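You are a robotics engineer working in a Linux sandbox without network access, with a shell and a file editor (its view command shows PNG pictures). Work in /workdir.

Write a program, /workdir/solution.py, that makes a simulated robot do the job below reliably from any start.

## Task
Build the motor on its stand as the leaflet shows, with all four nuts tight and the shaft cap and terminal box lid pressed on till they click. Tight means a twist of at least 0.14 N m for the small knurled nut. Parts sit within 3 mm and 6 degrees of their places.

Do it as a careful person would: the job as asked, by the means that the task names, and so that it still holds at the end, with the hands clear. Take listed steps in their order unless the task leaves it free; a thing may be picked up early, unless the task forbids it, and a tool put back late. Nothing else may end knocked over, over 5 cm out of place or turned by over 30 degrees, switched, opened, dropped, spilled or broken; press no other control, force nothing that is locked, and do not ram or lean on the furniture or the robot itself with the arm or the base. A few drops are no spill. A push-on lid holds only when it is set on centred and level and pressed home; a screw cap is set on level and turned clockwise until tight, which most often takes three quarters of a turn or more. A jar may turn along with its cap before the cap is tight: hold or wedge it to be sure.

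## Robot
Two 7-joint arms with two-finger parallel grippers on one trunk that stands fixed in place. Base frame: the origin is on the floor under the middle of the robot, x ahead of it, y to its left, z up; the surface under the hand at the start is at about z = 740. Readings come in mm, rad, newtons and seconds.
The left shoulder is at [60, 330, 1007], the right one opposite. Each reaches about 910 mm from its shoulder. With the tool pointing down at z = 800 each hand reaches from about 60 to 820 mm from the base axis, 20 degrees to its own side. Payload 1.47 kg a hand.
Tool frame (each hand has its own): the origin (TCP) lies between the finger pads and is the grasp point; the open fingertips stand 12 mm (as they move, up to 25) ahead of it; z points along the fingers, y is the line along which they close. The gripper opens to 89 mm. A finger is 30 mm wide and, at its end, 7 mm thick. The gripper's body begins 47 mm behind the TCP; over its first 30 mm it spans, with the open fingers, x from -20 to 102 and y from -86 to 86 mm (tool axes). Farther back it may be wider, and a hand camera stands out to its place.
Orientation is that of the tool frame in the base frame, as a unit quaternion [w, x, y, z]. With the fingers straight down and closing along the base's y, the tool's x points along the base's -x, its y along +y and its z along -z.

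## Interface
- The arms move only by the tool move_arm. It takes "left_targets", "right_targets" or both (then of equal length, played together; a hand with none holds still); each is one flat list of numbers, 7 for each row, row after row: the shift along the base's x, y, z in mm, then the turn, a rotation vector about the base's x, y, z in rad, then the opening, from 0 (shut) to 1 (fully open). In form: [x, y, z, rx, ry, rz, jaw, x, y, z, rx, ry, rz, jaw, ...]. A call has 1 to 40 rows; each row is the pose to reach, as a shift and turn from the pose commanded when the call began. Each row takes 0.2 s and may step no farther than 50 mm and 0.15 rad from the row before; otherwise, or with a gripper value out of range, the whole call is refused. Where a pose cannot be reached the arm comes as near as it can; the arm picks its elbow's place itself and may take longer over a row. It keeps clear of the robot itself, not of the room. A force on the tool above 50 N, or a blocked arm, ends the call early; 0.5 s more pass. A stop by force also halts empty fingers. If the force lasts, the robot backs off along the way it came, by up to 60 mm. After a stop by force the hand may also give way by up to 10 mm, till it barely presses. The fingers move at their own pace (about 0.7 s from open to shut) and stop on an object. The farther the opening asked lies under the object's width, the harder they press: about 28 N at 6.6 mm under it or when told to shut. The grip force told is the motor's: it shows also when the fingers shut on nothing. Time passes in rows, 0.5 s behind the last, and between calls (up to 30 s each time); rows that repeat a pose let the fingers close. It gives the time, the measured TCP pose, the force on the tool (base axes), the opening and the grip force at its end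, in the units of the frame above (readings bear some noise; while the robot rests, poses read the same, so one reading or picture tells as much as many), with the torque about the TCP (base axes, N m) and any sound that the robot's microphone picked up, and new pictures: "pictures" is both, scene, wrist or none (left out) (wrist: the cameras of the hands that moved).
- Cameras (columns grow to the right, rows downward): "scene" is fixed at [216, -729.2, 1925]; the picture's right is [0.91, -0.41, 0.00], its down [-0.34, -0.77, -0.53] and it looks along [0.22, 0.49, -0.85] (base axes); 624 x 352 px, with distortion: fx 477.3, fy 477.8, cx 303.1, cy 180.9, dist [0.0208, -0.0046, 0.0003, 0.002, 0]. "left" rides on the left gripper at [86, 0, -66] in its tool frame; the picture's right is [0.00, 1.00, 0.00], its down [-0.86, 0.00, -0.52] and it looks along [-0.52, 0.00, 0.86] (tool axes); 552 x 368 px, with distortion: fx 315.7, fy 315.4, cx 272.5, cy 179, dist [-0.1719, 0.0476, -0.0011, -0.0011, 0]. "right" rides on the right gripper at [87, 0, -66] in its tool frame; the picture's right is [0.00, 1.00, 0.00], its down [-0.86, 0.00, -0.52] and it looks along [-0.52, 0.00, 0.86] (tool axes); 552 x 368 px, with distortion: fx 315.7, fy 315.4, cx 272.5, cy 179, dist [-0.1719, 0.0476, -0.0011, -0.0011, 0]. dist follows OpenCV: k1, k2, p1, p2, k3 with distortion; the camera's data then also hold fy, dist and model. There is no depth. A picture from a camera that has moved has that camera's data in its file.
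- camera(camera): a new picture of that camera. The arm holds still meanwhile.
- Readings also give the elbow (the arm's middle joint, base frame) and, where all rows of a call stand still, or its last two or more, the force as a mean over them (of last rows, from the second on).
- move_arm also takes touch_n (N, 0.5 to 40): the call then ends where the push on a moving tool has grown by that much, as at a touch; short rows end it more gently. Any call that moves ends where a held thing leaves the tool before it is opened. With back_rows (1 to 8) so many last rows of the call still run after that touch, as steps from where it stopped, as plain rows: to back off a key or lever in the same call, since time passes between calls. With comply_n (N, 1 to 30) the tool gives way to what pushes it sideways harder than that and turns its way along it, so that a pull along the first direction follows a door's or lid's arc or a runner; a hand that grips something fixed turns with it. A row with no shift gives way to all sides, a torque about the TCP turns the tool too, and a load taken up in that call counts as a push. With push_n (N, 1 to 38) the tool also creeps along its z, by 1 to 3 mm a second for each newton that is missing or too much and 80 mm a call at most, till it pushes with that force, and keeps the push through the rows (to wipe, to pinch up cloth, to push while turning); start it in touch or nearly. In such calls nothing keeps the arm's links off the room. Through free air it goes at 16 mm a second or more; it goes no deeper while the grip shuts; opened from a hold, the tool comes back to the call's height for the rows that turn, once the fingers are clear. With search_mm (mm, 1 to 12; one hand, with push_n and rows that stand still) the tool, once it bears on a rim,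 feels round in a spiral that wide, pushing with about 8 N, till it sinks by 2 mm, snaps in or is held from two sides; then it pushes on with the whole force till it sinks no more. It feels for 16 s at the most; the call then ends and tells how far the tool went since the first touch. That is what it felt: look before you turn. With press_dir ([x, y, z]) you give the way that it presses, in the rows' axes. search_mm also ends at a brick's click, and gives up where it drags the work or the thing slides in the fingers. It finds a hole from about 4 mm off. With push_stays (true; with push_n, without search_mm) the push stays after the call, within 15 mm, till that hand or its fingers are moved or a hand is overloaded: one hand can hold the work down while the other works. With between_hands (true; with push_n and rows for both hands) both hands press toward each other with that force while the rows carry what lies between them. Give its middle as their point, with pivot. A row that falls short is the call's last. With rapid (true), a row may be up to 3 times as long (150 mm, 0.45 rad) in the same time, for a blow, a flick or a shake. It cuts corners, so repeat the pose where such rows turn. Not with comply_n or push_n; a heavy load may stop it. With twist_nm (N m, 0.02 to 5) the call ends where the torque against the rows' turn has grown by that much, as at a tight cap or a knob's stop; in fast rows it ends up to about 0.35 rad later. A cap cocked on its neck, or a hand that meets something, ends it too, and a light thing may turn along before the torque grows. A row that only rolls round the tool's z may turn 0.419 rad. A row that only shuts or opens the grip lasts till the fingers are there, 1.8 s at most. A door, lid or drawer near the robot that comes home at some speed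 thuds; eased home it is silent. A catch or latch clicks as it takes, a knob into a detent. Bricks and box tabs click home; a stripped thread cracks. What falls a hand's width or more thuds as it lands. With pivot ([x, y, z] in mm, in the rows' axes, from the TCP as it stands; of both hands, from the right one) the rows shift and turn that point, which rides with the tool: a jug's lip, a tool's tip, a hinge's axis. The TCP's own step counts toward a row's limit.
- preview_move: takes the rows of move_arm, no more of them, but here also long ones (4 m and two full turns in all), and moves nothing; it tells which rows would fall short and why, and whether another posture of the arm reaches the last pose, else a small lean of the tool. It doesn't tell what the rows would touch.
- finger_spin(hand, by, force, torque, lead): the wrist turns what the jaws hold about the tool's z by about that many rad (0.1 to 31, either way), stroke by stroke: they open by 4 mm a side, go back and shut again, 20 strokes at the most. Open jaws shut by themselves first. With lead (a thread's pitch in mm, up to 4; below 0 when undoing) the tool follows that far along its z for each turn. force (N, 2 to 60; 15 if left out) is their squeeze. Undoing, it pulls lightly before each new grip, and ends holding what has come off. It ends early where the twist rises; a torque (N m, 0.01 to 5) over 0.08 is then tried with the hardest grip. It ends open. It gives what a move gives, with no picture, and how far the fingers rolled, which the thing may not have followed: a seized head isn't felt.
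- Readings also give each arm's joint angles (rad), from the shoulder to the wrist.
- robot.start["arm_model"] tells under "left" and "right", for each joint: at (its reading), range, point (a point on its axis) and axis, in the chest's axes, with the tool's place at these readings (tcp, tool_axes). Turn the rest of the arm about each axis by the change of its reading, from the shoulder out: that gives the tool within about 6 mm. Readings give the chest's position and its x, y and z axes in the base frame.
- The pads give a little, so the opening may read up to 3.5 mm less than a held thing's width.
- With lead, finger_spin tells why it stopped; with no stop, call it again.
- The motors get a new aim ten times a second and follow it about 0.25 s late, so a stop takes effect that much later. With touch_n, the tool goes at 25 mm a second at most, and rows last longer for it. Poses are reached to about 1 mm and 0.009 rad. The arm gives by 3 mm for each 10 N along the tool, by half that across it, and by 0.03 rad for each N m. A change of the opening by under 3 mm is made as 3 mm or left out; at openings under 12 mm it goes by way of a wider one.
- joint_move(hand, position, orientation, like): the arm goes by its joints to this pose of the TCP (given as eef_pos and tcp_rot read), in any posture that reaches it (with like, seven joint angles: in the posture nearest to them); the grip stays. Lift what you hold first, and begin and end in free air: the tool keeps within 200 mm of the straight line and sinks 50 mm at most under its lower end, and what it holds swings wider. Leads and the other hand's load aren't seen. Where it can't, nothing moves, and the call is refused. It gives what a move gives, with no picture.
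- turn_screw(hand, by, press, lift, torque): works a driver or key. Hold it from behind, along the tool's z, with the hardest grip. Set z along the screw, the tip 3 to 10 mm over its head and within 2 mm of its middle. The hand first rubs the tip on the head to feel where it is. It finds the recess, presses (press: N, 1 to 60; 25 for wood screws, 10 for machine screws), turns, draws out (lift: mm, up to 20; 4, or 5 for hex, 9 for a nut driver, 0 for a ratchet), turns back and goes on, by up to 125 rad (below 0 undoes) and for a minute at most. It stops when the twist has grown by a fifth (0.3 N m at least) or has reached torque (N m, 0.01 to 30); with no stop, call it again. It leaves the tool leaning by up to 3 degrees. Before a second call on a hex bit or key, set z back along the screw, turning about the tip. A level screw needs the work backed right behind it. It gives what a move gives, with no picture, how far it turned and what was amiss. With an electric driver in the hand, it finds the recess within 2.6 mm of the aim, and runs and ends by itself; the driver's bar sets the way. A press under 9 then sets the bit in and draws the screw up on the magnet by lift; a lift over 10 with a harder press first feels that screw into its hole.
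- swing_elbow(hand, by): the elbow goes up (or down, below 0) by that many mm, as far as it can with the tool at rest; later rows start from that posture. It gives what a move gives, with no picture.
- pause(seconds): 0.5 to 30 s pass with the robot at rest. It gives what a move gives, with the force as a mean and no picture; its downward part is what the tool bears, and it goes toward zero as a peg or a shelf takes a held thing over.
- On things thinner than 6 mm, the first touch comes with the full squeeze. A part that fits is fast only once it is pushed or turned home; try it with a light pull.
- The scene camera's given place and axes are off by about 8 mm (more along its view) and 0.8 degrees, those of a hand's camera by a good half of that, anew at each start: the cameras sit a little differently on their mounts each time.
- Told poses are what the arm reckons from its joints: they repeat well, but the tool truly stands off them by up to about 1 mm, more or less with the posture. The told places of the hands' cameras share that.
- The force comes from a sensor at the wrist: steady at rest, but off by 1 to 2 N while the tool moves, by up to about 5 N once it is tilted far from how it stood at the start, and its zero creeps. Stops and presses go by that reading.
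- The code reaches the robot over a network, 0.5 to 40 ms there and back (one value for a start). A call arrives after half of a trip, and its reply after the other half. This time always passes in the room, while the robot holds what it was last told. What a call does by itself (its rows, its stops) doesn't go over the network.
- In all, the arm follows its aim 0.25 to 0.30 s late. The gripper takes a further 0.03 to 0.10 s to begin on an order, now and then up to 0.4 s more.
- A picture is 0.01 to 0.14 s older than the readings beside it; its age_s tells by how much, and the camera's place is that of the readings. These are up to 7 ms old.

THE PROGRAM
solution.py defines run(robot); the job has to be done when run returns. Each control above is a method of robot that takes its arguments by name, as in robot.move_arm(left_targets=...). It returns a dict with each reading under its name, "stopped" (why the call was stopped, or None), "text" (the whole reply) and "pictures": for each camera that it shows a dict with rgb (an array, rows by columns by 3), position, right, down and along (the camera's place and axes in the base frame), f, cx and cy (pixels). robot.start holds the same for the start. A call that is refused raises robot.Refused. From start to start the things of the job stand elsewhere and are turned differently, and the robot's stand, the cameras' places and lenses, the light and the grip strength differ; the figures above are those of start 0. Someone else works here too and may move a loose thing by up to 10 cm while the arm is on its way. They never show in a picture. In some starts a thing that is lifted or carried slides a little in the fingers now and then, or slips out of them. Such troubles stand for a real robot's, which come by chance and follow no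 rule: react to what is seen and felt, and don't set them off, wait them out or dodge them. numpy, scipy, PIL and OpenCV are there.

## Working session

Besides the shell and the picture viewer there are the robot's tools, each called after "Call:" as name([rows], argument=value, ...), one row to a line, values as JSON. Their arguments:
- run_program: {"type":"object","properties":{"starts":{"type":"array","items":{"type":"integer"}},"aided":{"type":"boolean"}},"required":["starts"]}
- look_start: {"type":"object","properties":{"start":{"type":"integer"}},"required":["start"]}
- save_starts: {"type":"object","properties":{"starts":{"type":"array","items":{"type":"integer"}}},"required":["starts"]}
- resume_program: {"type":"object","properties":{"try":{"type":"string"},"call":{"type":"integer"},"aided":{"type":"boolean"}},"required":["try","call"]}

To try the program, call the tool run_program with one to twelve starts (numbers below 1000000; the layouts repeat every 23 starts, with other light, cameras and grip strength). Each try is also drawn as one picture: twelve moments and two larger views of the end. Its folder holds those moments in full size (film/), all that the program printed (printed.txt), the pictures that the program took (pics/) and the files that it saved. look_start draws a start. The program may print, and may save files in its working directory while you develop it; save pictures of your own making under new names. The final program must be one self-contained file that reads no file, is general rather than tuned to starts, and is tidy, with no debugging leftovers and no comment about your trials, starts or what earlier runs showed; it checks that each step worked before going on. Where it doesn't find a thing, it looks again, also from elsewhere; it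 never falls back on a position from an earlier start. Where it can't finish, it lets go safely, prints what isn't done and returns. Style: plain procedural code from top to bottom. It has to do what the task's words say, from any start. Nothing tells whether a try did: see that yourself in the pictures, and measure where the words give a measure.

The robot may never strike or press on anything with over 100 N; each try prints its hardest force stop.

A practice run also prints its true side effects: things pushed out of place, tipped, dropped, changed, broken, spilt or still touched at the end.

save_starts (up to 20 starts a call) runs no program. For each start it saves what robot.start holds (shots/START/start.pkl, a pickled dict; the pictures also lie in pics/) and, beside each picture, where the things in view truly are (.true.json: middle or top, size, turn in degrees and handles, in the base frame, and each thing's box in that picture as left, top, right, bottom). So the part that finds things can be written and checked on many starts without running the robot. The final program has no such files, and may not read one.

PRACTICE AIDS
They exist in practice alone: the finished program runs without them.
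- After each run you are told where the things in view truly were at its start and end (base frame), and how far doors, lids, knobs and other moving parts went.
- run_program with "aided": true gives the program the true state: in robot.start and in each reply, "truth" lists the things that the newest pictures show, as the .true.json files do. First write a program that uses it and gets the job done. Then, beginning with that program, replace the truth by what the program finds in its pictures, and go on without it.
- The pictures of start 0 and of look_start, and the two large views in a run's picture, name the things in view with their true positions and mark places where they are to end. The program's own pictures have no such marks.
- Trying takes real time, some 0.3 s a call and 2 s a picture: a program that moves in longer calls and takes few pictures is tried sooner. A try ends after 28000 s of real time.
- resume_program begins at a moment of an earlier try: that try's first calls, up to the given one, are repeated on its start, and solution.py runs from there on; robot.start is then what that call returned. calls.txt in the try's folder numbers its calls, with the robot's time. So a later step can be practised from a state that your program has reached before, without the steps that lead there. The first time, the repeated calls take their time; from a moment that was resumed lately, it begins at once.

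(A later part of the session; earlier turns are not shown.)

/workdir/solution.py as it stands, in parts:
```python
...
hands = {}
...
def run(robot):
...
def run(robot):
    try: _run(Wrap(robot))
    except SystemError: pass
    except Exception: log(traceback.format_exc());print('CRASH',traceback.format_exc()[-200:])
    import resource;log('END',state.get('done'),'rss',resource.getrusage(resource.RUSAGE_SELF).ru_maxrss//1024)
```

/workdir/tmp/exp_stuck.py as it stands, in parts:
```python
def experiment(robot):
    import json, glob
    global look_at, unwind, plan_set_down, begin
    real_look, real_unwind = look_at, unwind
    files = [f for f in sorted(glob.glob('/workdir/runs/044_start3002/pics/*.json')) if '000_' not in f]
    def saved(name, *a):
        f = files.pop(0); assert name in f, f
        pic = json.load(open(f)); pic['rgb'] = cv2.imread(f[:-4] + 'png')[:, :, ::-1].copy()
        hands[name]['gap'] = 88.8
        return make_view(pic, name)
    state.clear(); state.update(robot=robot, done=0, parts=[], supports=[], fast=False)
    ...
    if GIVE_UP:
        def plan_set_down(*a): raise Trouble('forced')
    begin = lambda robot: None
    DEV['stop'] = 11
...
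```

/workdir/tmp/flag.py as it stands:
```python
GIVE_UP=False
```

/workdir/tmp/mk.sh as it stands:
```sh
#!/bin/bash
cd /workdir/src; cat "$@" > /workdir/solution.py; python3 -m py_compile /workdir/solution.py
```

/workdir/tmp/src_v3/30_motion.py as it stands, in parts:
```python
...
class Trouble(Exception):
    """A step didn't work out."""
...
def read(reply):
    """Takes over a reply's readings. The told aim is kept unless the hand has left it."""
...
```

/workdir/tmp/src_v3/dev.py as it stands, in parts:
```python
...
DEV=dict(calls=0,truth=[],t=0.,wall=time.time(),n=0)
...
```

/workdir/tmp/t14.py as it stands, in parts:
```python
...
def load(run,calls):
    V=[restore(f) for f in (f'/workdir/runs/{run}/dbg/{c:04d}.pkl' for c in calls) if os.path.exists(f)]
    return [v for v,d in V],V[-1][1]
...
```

```bash
cd /workdir; cut -c1-250 runs/045_start3002/log.txt | grep -v "  fit " | head -90
```

```text
[0 t0 w1316] ** find_stand 0.43
[0 t0 w1317] ** find_stand 0.76
[0 t0 w1319] ** calibrate right [695.4 109.9 740. ] 0.3 q 0.69 [-1.6  3.1 -0.7]
[0 t0 w1321] ** calibrate left [697.3 109.1 740. ] -0.2 q 0.68 [-2.9 -4.4  2.6]
[0 t0 w1347] ** add_parts stator[632. 251.] shield[ 574. -209.] rotor[790. 412.] fan[766. -73.] washer[480. 202.] lid[ 506. -110.] bearing[718. 328.] bearing[526. 426.] capacitor[738. 243.] nut[495.   5.] nut[558. -41.] nut[569.  14.] nut[723.   4.] 
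[0 t0 w1349] stand [697.3 109.1 740. ] 20.18984241136218
[1 t740 w1380] R travel<look_at 24 p [470.  -21.4 888.7] tip 136.6 yaw -4/-10 gap 88.8 0N F [-0.6 -0.2 -0.4] T [0.04, -0.1, -0.03] j1,7 [ 0.5 -2.5] 
[3 t745 w1387] R travel<look_at 21 p [487.8  -7.9 887.8] tip 135.7 yaw -104/-10 gap 88.8 0N F [-0.7 -0.2 -0.6] T [0.06, -0.12, -0.04] j1,7 [ 0.6 -0.8] 
[5 t750 w1393] R travel<look_at 21 p [495.8 -27.8 887.9] tip 135.8 yaw -204/-10 gap 88.8 0N F [-0.8 -0.1 -0.5] T [0.04, -0.15, -0.01] j1,7 [0.8 1.2] 
[6 t750 w1403]   EXAMINE nut spot [484. -22. 740.] q 0.60 9s top -141 mid [507.1 -36.9 752.5] mv [-29.1  -6.  -17.7] z 12.5 lean 90.0 yaw -140.9 at [515.2 -30.3] 
[6 t750 w1403] examined 0.5982404668245045
[6 t750 w1403] === STEP 10 nut
[6 t750 w1403] ** plan_grasp nut [515.2 -30.3 752.5] -> right -141 -60 False
[7 t765 w1417] R travel<approach 19 p [495.5 -45.5 818.8] tip 57.9 yaw -141/-60 gap 59.6 0N F [-0.5 -0.1  0. ] T [0.02, -0.06, -0.06] j1,7 [1.2 0.6] 
[8 t765 w1419]   identify nut q 0.60 col 1.00 mv [-4.9 16.8 -8.3] z 12.5 lean 90.0 yaw 130.1 at [518.4 -49.4] 
[8 t765 w1419] ** plan_grasp nut [518.4 -49.4 752.5] -> left 130 -60 False
[9 t771 w1425] R travel<park 21 p [ 400.6 -419.3 1058.7] tip 297.8 yaw -189/0 gap 59.6 0N F [-0.8 -0.2 -0.4] T [0.05, -0.14, -0.03] j1,7 [-0.1 -0. ] 
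[10 t776 w1430] L travel<approach 21 p [501.9 -29.1 820.2] tip 59.5 yaw 130/-60 gap 60.4 0N F [-0.5 -0.2  0.3] T [0.04, 0.01, 0.12] j1,7 [1.2 0.6] 
[11 t776 w1431]   identify nut q 0.65 col 1.00 mv [ -7.8 -10.8 -13.6] z 12.5 lean 90.0 yaw -142.8 at [516.5 -30.4] 
[11 t776 w1431] ** plan_grasp nut [516.5 -30.4 752.5] -> right -143 -60 False
[12 t781 w1436] L travel<park 21 p [ 399.5  420.1 1060.5] tip 299.8 yaw 184/0 gap 60.4 0N F [-0.4 -0.4 -0.1] T [0.02, -0.05, 0.03] j1,7 [1.  0.4] 
[13 t786 w1440] R travel<approach 20 p [496.1 -46.4 819. ] tip 58.1 yaw -143/-60 gap 59.6 0N F [-0.8 -0.1  0. ] T [0.01, -0.08, -0.08] j1,7 [1.2 0.5] 
[14 t786 w1442]   identify nut q 0.45 col 0.90 mv [-0.8 -1.5 -1.4] z 12.5 lean 90.0 yaw -141.0 at [514.4 -30.3] 
[14 t786 w1442] ** approach 
[15 t788 w1443] R grasp<bring 1 p [496.3 -46.4 819.2] tip 54.6 yaw -143/-60 gap 30.8 0N F [-0.7 -0.2  0. ] T [0.02, -0.08, -0.07] j1,7 [1.2 0.5] 
[16 t789 w1444] R settle<grasp 3 p [492.8 -48.6 799.6] tip 35.0 yaw -141/-60 gap 30.8 0N F [-0.8 -0.3  0.1] T [0.03, -0.08, -0.07] j1,7 [1.2 0.5] 
[17 t790 w1445] R settle<grasp 2 p [492.  -47.3 799.5] tip 34.9 yaw -141/-60 gap 30.8 0N F [-0.9 -0.2  0. ] T [0.02, -0.1, -0.08] j1,7 [1.2 0.5] 
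[18 t791 w1446] R settle<grasp 2 p [492.  -47.3 799.5] tip 34.9 yaw -141/-60 gap 30.8 0N F [-0.8 -0.1  0.1] T [0.01, -0.09, -0.08] j1,7 [1.2 0.5] 
[19 t792 w1447] R settle<grasp 2 p [491.7 -49.  799.6] tip 35.0 yaw -141/-60 gap 30.8 0N F [-0.7 -0.3  0. ] T [0.03, -0.08, -0.06] j1,7 [1.2 0.5] 
[20 t794 w1449] R grasp<bring 1 p [491.4 -48.9 767.8] tip 3.2 yaw -141/-60 gap 30.8 0N F [-0.8 -0.1  0.1] T [0.01, -0.07, -0.08] j1,7 [1.1 0.5] 
[21 t795 w1450] R close_on<grasp 2 p [491.4 -48.9 768. ] tip 3.0 yaw -141/-60 gap 20.8 28N F [-0.8 -0.1  0.7] T [0.01, -0.09, -0.1] j1,7 [1.1 0.5] 
[22 t796 w1452] R rise<grasp 3 p [491.  -48.8 792.8] tip 27.8 yaw -141/-60 gap 20.8 28N F [-0.8 -0.2 -0.3] T [0.02, -0.08, -0.07] j1,7 [1.1 0.5] 
[22 t796 w1452] ** grasp 
[22 t796 w1453] ** plan_set_down [484.  -4. 740.] tilt 0 yaw -105
[23 t802 w1462] R travel<set_down 18 p [489.6  14.  799.5] tip 34.5 yaw -105/30 gap 20.8 28N F [-1.  -0.3 -0.8] T [0.04, -0.13, 0.04] j1,7 [ 0.4 -0.2] 
[24 t803 w1463] R settle<set_down 2 p [489.1  12.3 795.7] tip 30.7 yaw -105/30 gap 20.8 28N F [-0.8 -0.2 -0.7] T [0.02, -0.11, 0.03] j1,7 [ 0.4 -0.2] 
[25 t805 w1466] R lower<feel_in 10 p [488.9  12.8 771.9] tip 6.9 yaw -105/30 gap 20.8 28N F [-0.6 -0.1 -0.2] T [0.01, -0.11, 0.03] j1,7 [ 0.4 -0.2] stopped in row 8 (right hand): the force on the tool changed by as much as was asked; the commanded po
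[25 t805 w1466] ** lower nut foot 2.4
[26 t806 w1468] R open_fingers<set_down 2 p [488.9  12.8 771.8] tip 7.1 yaw -105/30 gap 28.8 0N F [-0.8 -0.1 -0.4] T [0.0, -0.11, 0.04] j1,7 [ 0.4 -0.2] 
[27 t807 w1469] R rise<set_down 4 p [488.7  12.7 812.5] tip 47.8 yaw -105/30 gap 28.8 0N F [-1.  -0.2 -0.7] T [0.0, -0.13, 0.04] j1,7 [ 0.4 -0.2] 
[27 t807 w1469] ** set_down 
[27 t807 w1469] ** plan_grasp nut [484.  -4. 740.] -> left 135 0 True
[28 t812 w1473] R travel<park 17 p [ 400.2 -419.6 1058.8] tip 294.1 yaw -158/0 gap 28.8 0N F [-1.1 -0.4 -0.4] T [0.07, -0.18, -0.02] j1,7 [-0.6 -0.7] 
[29 t816 w1477] L travel<approach 20 p [483.9  -2.8 813.2] tip 52.5 yaw 135/0 gap 60.4 0N F [-0.5 -0.2  0.2] T [0.02, -0.06, 0.03] j1,7 [2.9 0.4] 
[30 t816 w1478]   identify nut q 0.92 col 1.00 mv [2.1 1.2 0. ] z 0.0 lean 0.0 yaw -104.9 at [484.7  -6.3] 
[30 t816 w1478] ** approach 
[31 t818 w1480] L grasp<bring 1 p [484.   -2.7 813.3] tip 48.7 yaw 135/0 gap 30.4 0N F [-0.5 -0.3  0.1] T [0.03, -0.06, 0.03] j1,7 [2.9 0.4] 
[32 t819 w1482] L settle<grasp 2 p [485.9  -5.6 796.1] tip 31.5 yaw 135/0 gap 30.4 0N F [-0.7  0.   0. ] T [-0.03, -0.08, 0.03] j1,7 [2.9 0.4] 
[33 t820 w1483] L grasp<bring 1 p [486.2  -5.7 777.8] tip 13.2 yaw 135/0 gap 30.4 0N F [-0.7  0.   0.2] T [-0.01, -0.08, 0.03] j1,7 [2.9 0.4] 
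[34 t822 w1484] L close_on<grasp 2 p [486.1  -5.7 778. ] tip 13.0 yaw 135/0 gap 20.4 28N F [-0.8 -0.2  0.5] T [0.0, -0.08, 0.04] j1,7 [2.9 0.4] 
[35 t823 w1486] L rise<grasp 3 p [486.   -5.8 802.6] tip 37.6 yaw 135/0 gap 20.4 28N F [-0.5 -0.3 -0.4] T [0.02, -0.06, 0.03] j1,7 [2.9 0.4] 
[35 t823 w1486] ** grasp 
[36 t832 w1503] L travel<line_up 40 p [596.3 219.8 811.7] tip 46.7 yaw 298/-0 gap 20.4 28N F [-0.9 -0.2 -0.3] T [0.0, -0.13, 0.03] j1,7 [2.7 2.6] 
[37 t834 w1507] L travel<line_up 10 p [666.1 143.6 907.6] tip 142.6 yaw 315/-0 gap 20.4 28N F [-0.4 -0.1 -0.6] T [-0.01, -0.05, 0.04] j1,7 [3.  2.9] 
[38 t834 w1508] ** measure_hold held [-1.3 -0.  37.8] level -0.3
[39 t838 w1515] L rise<make_room 12 p [ 666.   143.  1059.5] tip 294.5 yaw 315/-0 gap 20.4 28N F [-0.6 -0.1 -0.5] T [0.0, -0.07, 0.03] j1,7 [3.1 2.9] 
[40 t842 w1523] L travel<park 20 p [ 400.7  421.1 1060.4] tip 295.4 yaw 335/0 gap 20.4 28N F [-0.4 -0.4 -0.4] T [0.04, -0.04, 0.04] j1,7 [1.9 2. ] 
[40 t842 w1524] REFUSED joint_move unwind<make_room it found no way there; nothing moved {}
[41 t844 w1526] R unwind<make_room pause p [ 400.4 -419.4 1058.8] tip 294.1 yaw -158/0 gap 28.8 0N F [-0.9 -0.2 -0.4] T [0.06, -0.16, -0.03] j1,7 [-0.6 -0.7] 
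[42 t850 w1537] L travel<look_at 26 p [ 529.6  308.  1060.9] tip 295.9 yaw 171/-3 gap 20.4 28N F [-0.6  0.  -0.4] T [-0.01, -0.08, 0.03] j1,7 [ 2.2 -0.2] 
[43 t853 w1543] L travel<look_at 34 p [ 543.3  202.7 1060.7] tip 296.1 yaw 65/-4 gap 4.4 0N F [-0.4  0.1 -0.1] T [-0.03, -0.05, 0.04] j1,7 [ 2.4 -1.7] heard: thud, thud | stopped in row 17 (left hand): the held thing left the tool; the commanded pose
[43 t853 w1543] !! find_stand_again TROUBLE the nut slipped out of the fingers
[43 t853 w1543] !! set_in TROUBLE the nut slipped out of the fingers
[43 t853 w1543] ** free_hands 
[44 t856 w1545] L travel<park 9 p [ 399.8  420.7 1060.2] tip 295.6 yaw 94/0 gap 4.4 0N F [-0.6 -0.5  0.1] T [0.06, -0.08, 0.04] j1,7 [ 2.1 -2. ] 
[45 t861 w1550] L unwind<make_room joint_move p [ 399.3  419.8 1059.8] tip 295.2 yaw 50/0 gap 4.4 0N F [-0.7 -0.4 -0.1] T [0.04, -0.1, 0.03] j1,7 [ 0.  -2.4] 
[46 t864 w1553] L travel<look_at 9 p [ 507.5  184.6 1018.9] tip 266.8 yaw 25/-15 gap 88.8 0N F [-0.4 -0.4  0.1] T [0.05, -0.05, 0.03] j1,7 [ 0.3 -2.5] 
[48 t869 w1559] L travel<look_at 23 p [ 601.1  175.3 1014.2] tip 262.1 yaw 155/-10 gap 88.8 0N F [-0.6 -0.4  0.3] T [0.05, -0.08, 0.05] j1,7 [ 0.4 -0.2] 
[49 t869 w1560] ** add_parts fan[766. -73.] lid[ 506. -110.] capacitor[738. 243.] cap[639. -49.] seal[ 641. -100.] nut[549.  88.] MISSING []
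[49 t869 w1560] ** stray_spots nut [[np.float64(642.0), np.float64(77.0), np.float64(788.0)], [np.float64(722.0), np.float64(175.0), np.float64(740.0)]]
[49 t869 w1560] ** look_near 
[49 t869 w1560] ** follow_up 
[49 t869 w1561] ** plan_grasp nut [549.1  87.6 740. ] -> left 15 0 True
[50 t876 w1568] L travel<approach 26 p [549.5  87.9 813.4] tip 52.6 yaw 15/0 gap 60.0 0N F [-0.5 -0.3  0. ] T [0.02, -0.07, 0.05] j1,7 [ 0.3 -2.4] 
[51 t876 w1570]   identify nut q 0.47 col 0.73 mv [  3.1  -0.7 -21. ] z 21.0 lean 180.0 yaw 180.0 at [546.3  86.2] 
[51 t876 w1570] ** plan_grasp nut [546.3  86.2 761. ] -> left 15 30 False
[52 t880 w1573] L travel<approach 12 p [546.6  86.6 818.7] tip 57.9 yaw 15/30 gap 60.0 0N F [-1.  -0.2  0. ] T [-0.01, -0.11, 0.04] j1,7 [ 0.5 -1.5] 
[53 t880 w1575]   identify nut q 0.32 col 0.44 mv [ 0.5  0.1 -0.3] z 21.0 lean 180.0 yaw 180.0 at [545.7  86.1] 
[53 t880 w1575] ** approach 
[54 t882 w1577] L grasp<bring 1 p [546.9  86.9 819. ] tip 54.4 yaw 15/30 gap 30.8 0N F [-0.9 -0.2  0.3] T [-0.01, -0.08, 0.04] j1,7 [ 0.5 -1.5] 
[55 t883 w1578] L settle<grasp 2 p [543.8  85.4 800. ] tip 35.4 yaw 15/30 gap 30.8 0N F [-0.6 -0.3  0.3] T [0.01, -0.04, 0.04] j1,7 [ 0.5 -1.4] 
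[56 t884 w1579] L settle<grasp 2 p [544.2  87.2 799.4] tip 34.8 yaw 15/30 gap 30.8 0N F [-0.9 -0.2  0.3] T [-0.01, -0.08, 0.02] j1,7 [ 0.5 -1.4] 
[57 t885 w1581] L settle<grasp 2 p [544.6  86.  800.9] tip 36.3 yaw 15/30 gap 30.8 0N F [-0.8  0.   0.4] T [-0.03, -0.06, 0.01] j1,7 [ 0.5 -1.4] 
[58 t886 w1583] L grasp<bring 1 p [544.8  86.  769.5] tip 4.9 yaw 15/30 gap 30.8 0N F [-0.6 -0.2 -0.3] T [0.01, -0.08, 0.05] j1,7 [ 0.5 -1.3] 
[59 t888 w1585] L close_on<grasp 2 p [544.8  86.1 769.5] tip 4.5 yaw 15/30 gap 20.8 28N F [-0.8  0.   0.1] T [0.02, -0.06, 0.05] j1,7 [ 0.5 -1.3] 
[60 t889 w1587] L rise<grasp 3 p [544.7  86.7 794.8] tip 29.8 yaw 15/30 gap 20.8 28N F [-1.  -0.3 -0.4] T [0.02, -0.11, 0.04] j1,7 [ 0.5 -1.4] 
[60 t889 w1587] ** grasp 
[60 t889 w1587] ** plan_set_down [583.4 267.4 750.3] tilt 90 yaw 45
[61 t893 w1595] L travel<set_down 17 p [589.9 272.5 781.6] tip 16.6 yaw 45/-60 gap 20.8 28N F [-0.5  0.   0. ] T [0.04, -0.06, 0.11] j1,7 [-0.3 -2.4] 
[62 t894 w1597] L settle<set_down 2 p [590.2 273.9 778.5] tip 13.5 yaw 45/-60 gap 20.8 28N F [-0.7 -0.3 -0.3] T [0.03, -0.04, 0.1] j1,7 [-0.3 -2.4] 
```

```bash
cd /workdir; python3 - <<'EOF'
p='tmp/exp_stuck.py';s=open(p).read()
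s=s.replace("global look_at, unwind, plan_set_down, begin","global look_at, unwind, travel, begin\n    DEV.update(wall=time.time(), cap=280)")
s=s.replace("        def plan_set_down(*a): raise Trouble('forced')\n","""        real_travel = travel
        def travel(*a, **k):
            if sys._getframe(1).f_code.co_name == 'set_down': raise Trouble('forced')
            return real_travel(*a, **k)
""")
open(p,'w').write(s)
EOF
cd src; echo "GIVE_UP=True" > ../tmp/flag.py; ../tmp/mk.sh [0-9]*.py ../tmp/flag.py ../tmp/exp_stuck.py dev.py && echo built; cut -c1-200 ../runs/045_start3002/log.txt | grep -E "\*\* (plan_set_down|plan_grasp|set_down|look_)|!!|identify|EXAMINE|FAILED" | tail -32
```

```text
built
[81 t944 w1658] ** plan_grasp nut [584.8 265.7 750.3] -> left 225 -60 False
[83 t950 w1664]   identify nut q 0.64 col 1.00 mv [-4.8 16.3 -8.3] z 10.3 lean 90.0 yaw 137.1 at [589.6 247.4] 
[83 t950 w1664] ** plan_grasp nut [589.6 247.4 750.3] -> left 137 -60 False
[85 t957 w1674]   identify nut q 0.61 col 1.00 mv [ -8.6  -9.8 -15. ] z 10.3 lean 90.0 yaw -134.6 at [583.6 266.3] 
[85 t957 w1674] ** plan_grasp nut [583.6 266.3 750.3] -> left 225 -60 False
[87 t963 w1681]   identify nut q 0.53 col 0.98 mv [-4.1 17.8 -7.2] z 10.3 lean 90.0 yaw 139.6 at [590.4 247.9] 
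[94 t982 w1709]   EXAMINE nut spot [582.4 254.7 740. ] q 0.63 8s top -135 mid [577.3 257.8 750.3] mv [ -5.6   7.7 -11.5] z 10.3 lean 90.0 yaw -135.2 at [584.8 265.2] 
[94 t982 w1709] ** plan_grasp nut [584.8 265.2 750.3] -> left 225 -60 False
[96 t994 w1721]   identify nut q 0.62 col 1.00 mv [-4.6 16.4 -8.1] z 10.3 lean 90.0 yaw 136.6 at [589.7 247. ] 
[96 t994 w1721] ** plan_grasp nut [589.7 247.  750.3] -> left 137 -60 False
[98 t1000 w1728]   identify nut q 0.68 col 1.00 mv [ -8.6 -10.3 -14.9] z 10.3 lean 90.0 yaw -135.6 at [584.2 266.3] 
[98 t1000 w1728] !! approach TROUBLE the nut wasn't found
[100 t1003 w1731] ** plan_grasp nut [584.2 266.3 750.3] -> left 224 -60 False
[105 t1020 w1749]   identify nut q 0.61 col 1.00 mv [-4.8 17.2 -8.2] z 10.3 lean 90.0 yaw 136.9 at [589.4 247.3] 
[105 t1020 w1749] ** plan_grasp nut [589.4 247.3 750.3] -> left 137 -60 False
[109 t1034 w1765]   identify nut q 0.61 col 1.00 mv [ -8.5 -10.1 -14.9] z 10.3 lean 90.0 yaw -134.6 at [583.8 266.3] 
[109 t1034 w1765] ** plan_grasp nut [583.8 266.3 750.3] -> left 225 -60 False
[114 t1050 w1782]   identify nut q 0.64 col 1.00 mv [-5.  17.2 -8.7] z 10.3 lean 90.0 yaw 136.7 at [589.1 247.1] 
[123 t1075 w1818]   EXAMINE nut spot [581.4 254.3 740. ] q 0.63 8s top -135 mid [576.8 258.4 750.3] mv [ -6.4   8.3 -11.6] z 10.3 lean 90.0 yaw -134.9 at [584.2 265.8] 
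[123 t1075 w1818] ** plan_grasp nut [584.2 265.8 750.3] -> left 225 -60 False
[125 t1086 w1832]   identify nut q 0.54 col 1.00 mv [-4.7 16.8 -8.2] z 10.3 lean 90.0 yaw 136.5 at [589.4 247.3] 
[125 t1086 w1832] ** plan_grasp nut [589.4 247.3 750.3] -> left 137 -60 False
[127 t1094 w1841]   identify nut q 0.67 col 1.00 mv [ -7.8  -9.6 -13.7] z 10.3 lean 90.0 yaw -135.0 at [584.6 265.1] 
[127 t1094 w1841] ** plan_grasp nut [584.6 265.1 750.3] -> left 225 -60 False
[132 t1114 w1867]   identify nut q 0.60 col 1.00 mv [-4.6 15.7 -8.1] z 10.3 lean 90.0 yaw 136.6 at [589.1 247.4] 
[141 t1139 w1896]   EXAMINE nut spot [581.5 254.6 740. ] q 0.66 2s top -135 mid [577.4 258.2 750.3] mv [ -6.7   7.6 -11.7] z 10.3 lean 90.0 yaw -135.0 at [584.8 265.7] 
[141 t1139 w1896] ** plan_grasp nut [584.8 265.7 750.3] -> left 225 -60 False
[143 t1145 w1905]   identify nut q 0.56 col 1.00 mv [-4.6 15.8 -7.9] z 10.3 lean 90.0 yaw 137.3 at [589.6 248.1] 
[143 t1145 w1905] ** plan_grasp nut [589.6 248.1 750.3] -> left 137 -60 False
[145 t1152 w1914]   identify nut q 0.61 col 1.00 mv [ -7.9  -9.3 -13.7] z 10.3 lean 90.0 yaw -134.9 at [584.3 265.7] 
[145 t1152 w1914] !! approach TROUBLE the nut wasn't found
[145 t1152 w1914] FAILED STEP nut the nut wasn't found
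```

Call:
resume_program(try="044_start3002", call=310)

```text
start 3002: the program ran to its end; ended at 868 s after 39 calls; force stops 0; side effects: none; picture: runs/046_start3002/film.png
truly, at the start (base frame, mm): motor flange stand middle [700.0, 110.0, 798.0], turned 0.0 degrees; preload washer middle [481.0, 202.0, 759.0], turned -66.0 degrees; ball bearing middle [719.0, 328.0, 744.0], turned -2.0 degrees; fan motor stator middle [633.0, 251.0, 762.0], turned 104.0 degrees; cage rotor middle [791.0, 413.0, 822.0], turned -69.0 degrees; brass spacer middle [489.0, 134.0, 744.0], turned 113.0 degrees; ball bearing middle [528.0, 427.0, 744.0], turned 66.0 degrees; rear end shield middle [576.0, -209.0, 757.0], turned -86.0 degrees; shaft seal middle [644.0, -100.0, 744.0], turned 44.0 degrees; cooling fan middle [768.0, -74.0, 752.0], turned -177.0 degrees; run capacitor middle [741.0, 243.0, 771.0], turned 100.0 degrees; small knurled nut middle [561.0, -40.0, 750.0], turned 108.0 degrees; small knurled nut middle [571.0, 15.0, 750.0], turned 16.0 degrees; small knurled nut middle [496.0, 7.0, 750.0], turned 87.0 degrees; small knurled nut middle [724.0, 5.0, 750.0], turned 6.0 degrees; shaft cap middle [641.0, -48.0, 747.0], turned -34.0 degrees
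truly, at the end (base frame, mm): motor flange stand middle [679.0, 126.0, 798.0], turned 4.0 degrees; fan motor stator middle [677.0, 125.0, 814.0], turned 4.0 degrees; cage rotor middle [677.0, 125.0, 830.0], turned -94.0 degrees; rear end shield middle [677.0, 126.0, 841.0], turned -86.0 degrees; shaft seal middle [644.0, -100.0, 744.0], turned 44.0 degrees; cooling fan middle [768.0, -74.0, 752.0], turned -177.0 degrees; run capacitor middle [741.0, 243.0, 771.0], turned 100.0 degrees; small knurled nut middle [647.0, 91.0, 858.0], turned -143.0 degrees; small knurled nut middle [509.0, -36.0, 750.0], turned -52.0 degrees; small knurled nut middle [711.0, 96.0, 858.0], turned -92.0 degrees; small knurled nut middle [707.0, 160.0, 858.0], turned -69.0 degrees; shaft cap middle [641.0, -48.0, 747.0], turned -34.0 degrees; terminal box lid middle [505.0, -109.0, 748.0], turned 7.0 degrees; washer rest middle [481.0, 202.0, 749.0], turned -66.0 degrees; short stepped mandrel middle [610.0, 670.0, 793.0], turned -90.0 degrees; red pole coil middle [625.0, -624.0, 752.0], turned 0.0 degrees
FAILED STEP nut forced
Not done: nut, seal, fan, cap, lid, capacitor (forced).
```

```bash
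cd /workdir; cp tmp/clean_v3.py solution.py; cut -c1-230 runs/046_start3002/log.txt | grep -v "  fit " | grep -v "TROUBLE forced" | tail -55
```

```text
[21 t808 w139] R travel<travel 21 p [ 401.1 -418.4 1060.6] tip 299.7 yaw -279/0 gap 59.6 0N F [-1.  -0.1 -0.4] T [0.03, -0.18, -0.03] j1,7 [-1.  -1.6] 
[22 t813 w146] R unwind<make_room joint_move p [ 400.1 -419.9 1059.5] tip 298.6 yaw -50/-0 gap 59.6 0N F [-1.2 -0.2 -0.4] T [0.05, -0.19, -0.03] j1,7 [ 0.  -2.4] 
[23 t816 w150] R travel<travel 14 p [494.6 -33.8 887.9] tip 135.8 yaw -7/-10 gap 88.8 0N F [-0.9 -0.1 -0.4] T [0.04, -0.14, -0.02] j1,7 [ 0.5 -2.5] 
[25 t821 w156] R travel<travel 21 p [512.  -23.2 887.8] tip 135.7 yaw -107/-10 gap 88.8 0N F [-0.9 -0.3 -0.4] T [0.07, -0.16, -0.04] j1,7 [ 0.5 -0.8] 
[27 t826 w161] R travel<travel 21 p [518.7 -41.3 888. ] tip 135.9 yaw -207/-10 gap 88.8 0N F [-0.9 -0.1 -0.5] T [0.04, -0.16, -0.02] j1,7 [0.8 1.2] 
[28 t826 w171]   EXAMINE nut spot [507.5 -35.9 740. ] q 0.60 9s top -141 mid [507.2 -37.1 752.8] mv [ -4.8   6.4 -13.8] z 12.8 lean 90.0 yaw -141.0 at [515.4 -30.4] 
[28 t826 w172] ** plan_grasp nut [515.4 -30.4 752.8] -> right -141 -60 False
[29 t841 w183] R travel<travel 19 p [495.4 -46.8 819.4] tip 58.5 yaw -141/-60 gap 59.6 0N F [-0.9 -0.4  0. ] T [0.04, -0.09, -0.06] j1,7 [-1.8  0.8] 
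[30 t841 w185]   identify nut q 0.47 col 0.88 mv [-0.4 -0.6 -0.8] z 12.8 lean 90.0 yaw -141.4 at [514.3 -30.5] 
[30 t841 w185] ** approach 
[31 t843 w186] R grasp<bring 1 p [495.4 -46.6 819.7] tip 55.1 yaw -141/-60 gap 30.8 0N F [-0.8 -0.3  0. ] T [0.04, -0.09, -0.06] j1,7 [-1.8  0.8] 
[32 t844 w188] R settle<grasp 3 p [492.2 -48.1 799.8] tip 35.2 yaw -141/-60 gap 30.8 0N F [-1.  -0.1  0. ] T [0.02, -0.1, -0.09] j1,7 [-1.8  0.8] 
[33 t846 w189] R grasp<bring 1 p [492.2 -48.3 768.3] tip 3.7 yaw -141/-60 gap 30.8 0N F [-1.   0.1  0. ] T [0.0, -0.1, -0.1] j1,7 [-1.8  0.8] 
[34 t847 w191] R close_on<grasp 2 p [492.1 -48.3 768.2] tip 3.2 yaw -141/-60 gap 20.8 28N F [-1.  -0.1 -0.1] T [0.0, -0.11, -0.11] j1,7 [-1.8  0.8] 
[35 t848 w192] R rise<grasp 3 p [492.1 -48.6 793.4] tip 28.4 yaw -141/-60 gap 20.8 28N F [-0.9 -0.2 -0.6] T [0.05, -0.1, -0.08] j1,7 [-1.8  0.8] 
[35 t848 w192] ** grasp 
[35 t848 w193] ** plan_set_down [484.  -4. 740.] tilt 0 yaw -105
[35 t848 w193] ** plan_set_down [484.  -4. 740.] tilt 0 yaw -60
[35 t848 w193] ** plan_set_down [ 452. -196.  740.] tilt 0 yaw -165
[35 t848 w193] ** plan_set_down [484.  -4. 740.] tilt 0 yaw -15
[35 t848 w194] ** plan_set_down [ 452. -196.  740.] tilt 0 yaw -210
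[35 t848 w194] ** plan_set_down [484.  -4. 740.] tilt 0 yaw -195
[35 t848 w194] ** plan_set_down [ 452. -196.  740.] tilt 0 yaw -75
[35 t848 w195] ** plan_set_down [484.  -4. 740.] tilt 0 yaw -300
[35 t848 w195] ** plan_set_down [ 452. -196.  740.] tilt 0 yaw -255
[35 t848 w195] ** plan_set_down [ 452. -196.  740.] tilt 0 yaw -30
[35 t848 w196] ** plan_set_down [ 452. -196.  740.] tilt 0 yaw -300
[35 t848 w196] ** plan_set_down [484.  -4. 740.] tilt 0 yaw -240
[35 t848 w196] ** plan_set_down [ 452. -196.  740.] tilt 0 yaw -120
[35 t848 w197] ** plan_set_down [484.  -4. 740.] tilt 0 yaw 30
[35 t848 w197] ** plan_set_down [ 452. -196.  740.] tilt 0 yaw -345
[35 t848 w197] ** plan_set_down [484.  -4. 740.] tilt 0 yaw -105
[35 t848 w198] ** plan_set_down [484.  -4. 740.] tilt 0 yaw -60
[35 t848 w198] ** plan_set_down [ 452. -196.  740.] tilt 0 yaw -165
[35 t848 w198] ** plan_set_down [484.  -4. 740.] tilt 0 yaw -15
[35 t848 w199] ** plan_set_down [ 452. -196.  740.] tilt 0 yaw -210
[35 t848 w199] ** plan_set_down [484.  -4. 740.] tilt 0 yaw -195
[35 t848 w199] ** plan_set_down [ 452. -196.  740.] tilt 0 yaw -75
[35 t848 w200] ** plan_set_down [484.  -4. 740.] tilt 0 yaw -300
[35 t848 w200] ** plan_set_down [ 452. -196.  740.] tilt 0 yaw -255
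[35 t848 w200] ** plan_set_down [ 452. -196.  740.] tilt 0 yaw -30
[35 t848 w201] ** plan_set_down [ 452. -196.  740.] tilt 0 yaw -300
[35 t848 w201] ** plan_set_down [484.  -4. 740.] tilt 0 yaw -240
[35 t848 w201] ** plan_set_down [ 452. -196.  740.] tilt 0 yaw -120
[35 t848 w201] ** plan_set_down [484.  -4. 740.] tilt 0 yaw 30
[35 t848 w202] ** plan_set_down [ 452. -196.  740.] tilt 0 yaw -345
[35 t848 w202] ** plan_set_down [484.  -4. 740.] tilt 0 yaw -105
[35 t848 w202] FAILED STEP nut forced
[35 t848 w202] ** plan_set_down [484.  -4. 740.] tilt 0 yaw -60
[36 t861 w214] R lower<let_go 14 p [492.3 -48.2 768. ] tip 3.0 yaw -141/-60 gap 20.8 28N F [-1.1  0.2  0.3] T [0.04, -0.14, -0.1] j1,7 [-1.8  0.8] stopped in row 8 (right hand): the force on the tool changed by as much as was aske
[36 t861 w214] ** lower nut foot 12.6
[37 t862 w215] R open_fingers<let_go 2 p [492.3 -48.2 768. ] tip 3.3 yaw -141/-60 gap 28.8 0N F [-1.2 -0.2 -0.1] T [0.03, -0.12, -0.1] j1,7 [-1.8  0.8] 
[38 t864 w216] R rise<let_go 5 p [492.4 -48.6 818.1] tip 53.4 yaw -141/-60 gap 28.8 0N F [-1.1 -0.3 -0.2] T [0.05, -0.13, -0.09] j1,7 [-1.8  0.8] 
[39 t868 w221] R travel<travel 21 p [ 400.  -419.1 1059.2] tip 294.5 yaw -189/0 gap 28.8 0N F [-1.1 -0.2 -0.5] T [0.05, -0.19, -0.03] j1,7 [-2.2  2.4] 
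[39 t868 w221] END 10 rss 337
```

```bash
cd /workdir/src; ../tmp/mk.sh [0-9]*.py; cd ..; diff tmp/clean_v3.py solution.py; cp solution.py tmp/clean_v4.py
grep -nE "DEV|pickle|truth|imread|imwrite|GIVE_UP|forced|[^_]open\(" solution.py; awk 'length>120' solution.py | wc -l
timeout 60 python3 - <<'EOF'
import glob, pickle, solution as S
start = pickle.load(open(sorted(glob.glob('shots/*/start.pkl'))[0], 'rb'))
class Robot:
    class Refused(Exception): pass
    def __init__(s): s.start = start
    def pause(s, **k): return start
    def __getattr__(s, k):
        def f(**kw): raise Robot.Refused('stub')
        return f
S.run(Robot())
print({n: h['missed'] for n, h in S.hands.items()})
EOF
```

```text
1442a1443,1444
>             total += sum(60 for place, turned in hands[name]["missed"]
>                          if apart(place, spot) < 150 and abs(turned - yaw) < 35)
1580a1583
>     hands[name]["missed"].append((pose[0], yaw))
1581a1585
>     hands[name]["missed"].pop()
1827a1832,1839
> def let_go(name):
>     """For a part that can't be taken anywhere: lowers it till it rests on what is under it, and draws the hand out."""
>     lower(name, -girth(hands[name]["kind"]), 4)
>     open_fingers(name)
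>     release(name)
>     rise(name, 50)
> 
> 
1884c1896
<                            mount=upright(0, 0, 0))
---
>                            mount=upright(0, 0, 0), missed=[])
1902c1914,1917
<     for name in hands:
---
>     for name, hand in hands.items():
>         with suppress(Trouble):
>             if hand["held"]:
>                 let_go(name)
0
Not done: washer, bearing, stator, rotor, spacer, bearing, shield, nut, nut, nut, nut, seal, fan, cap, lid, capacitor (a move was refused: stub).
{'right': [], 'left': []}
```

View /workdir/runs/046_start3002/film.png

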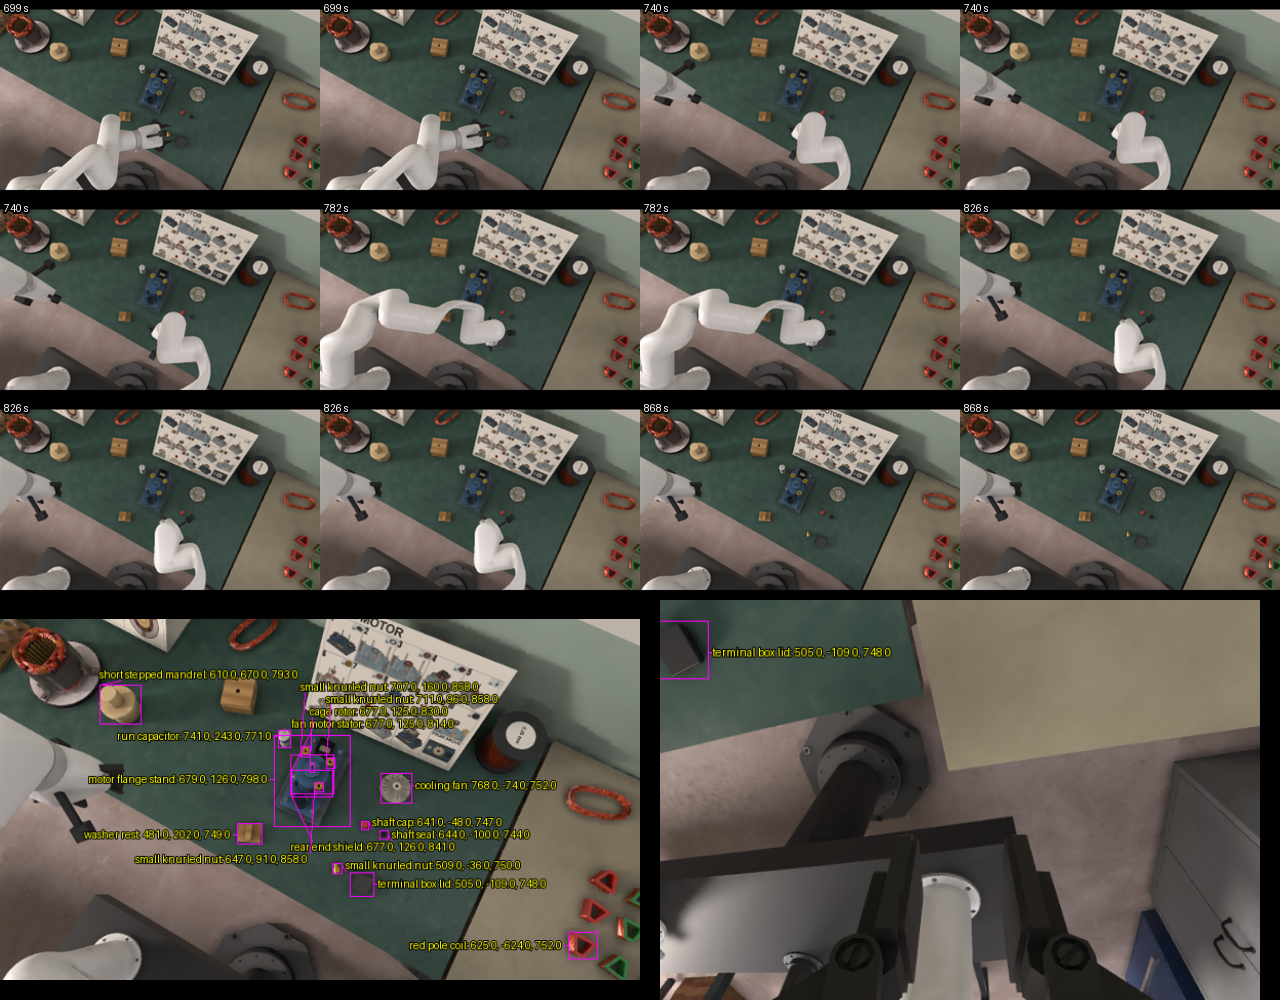

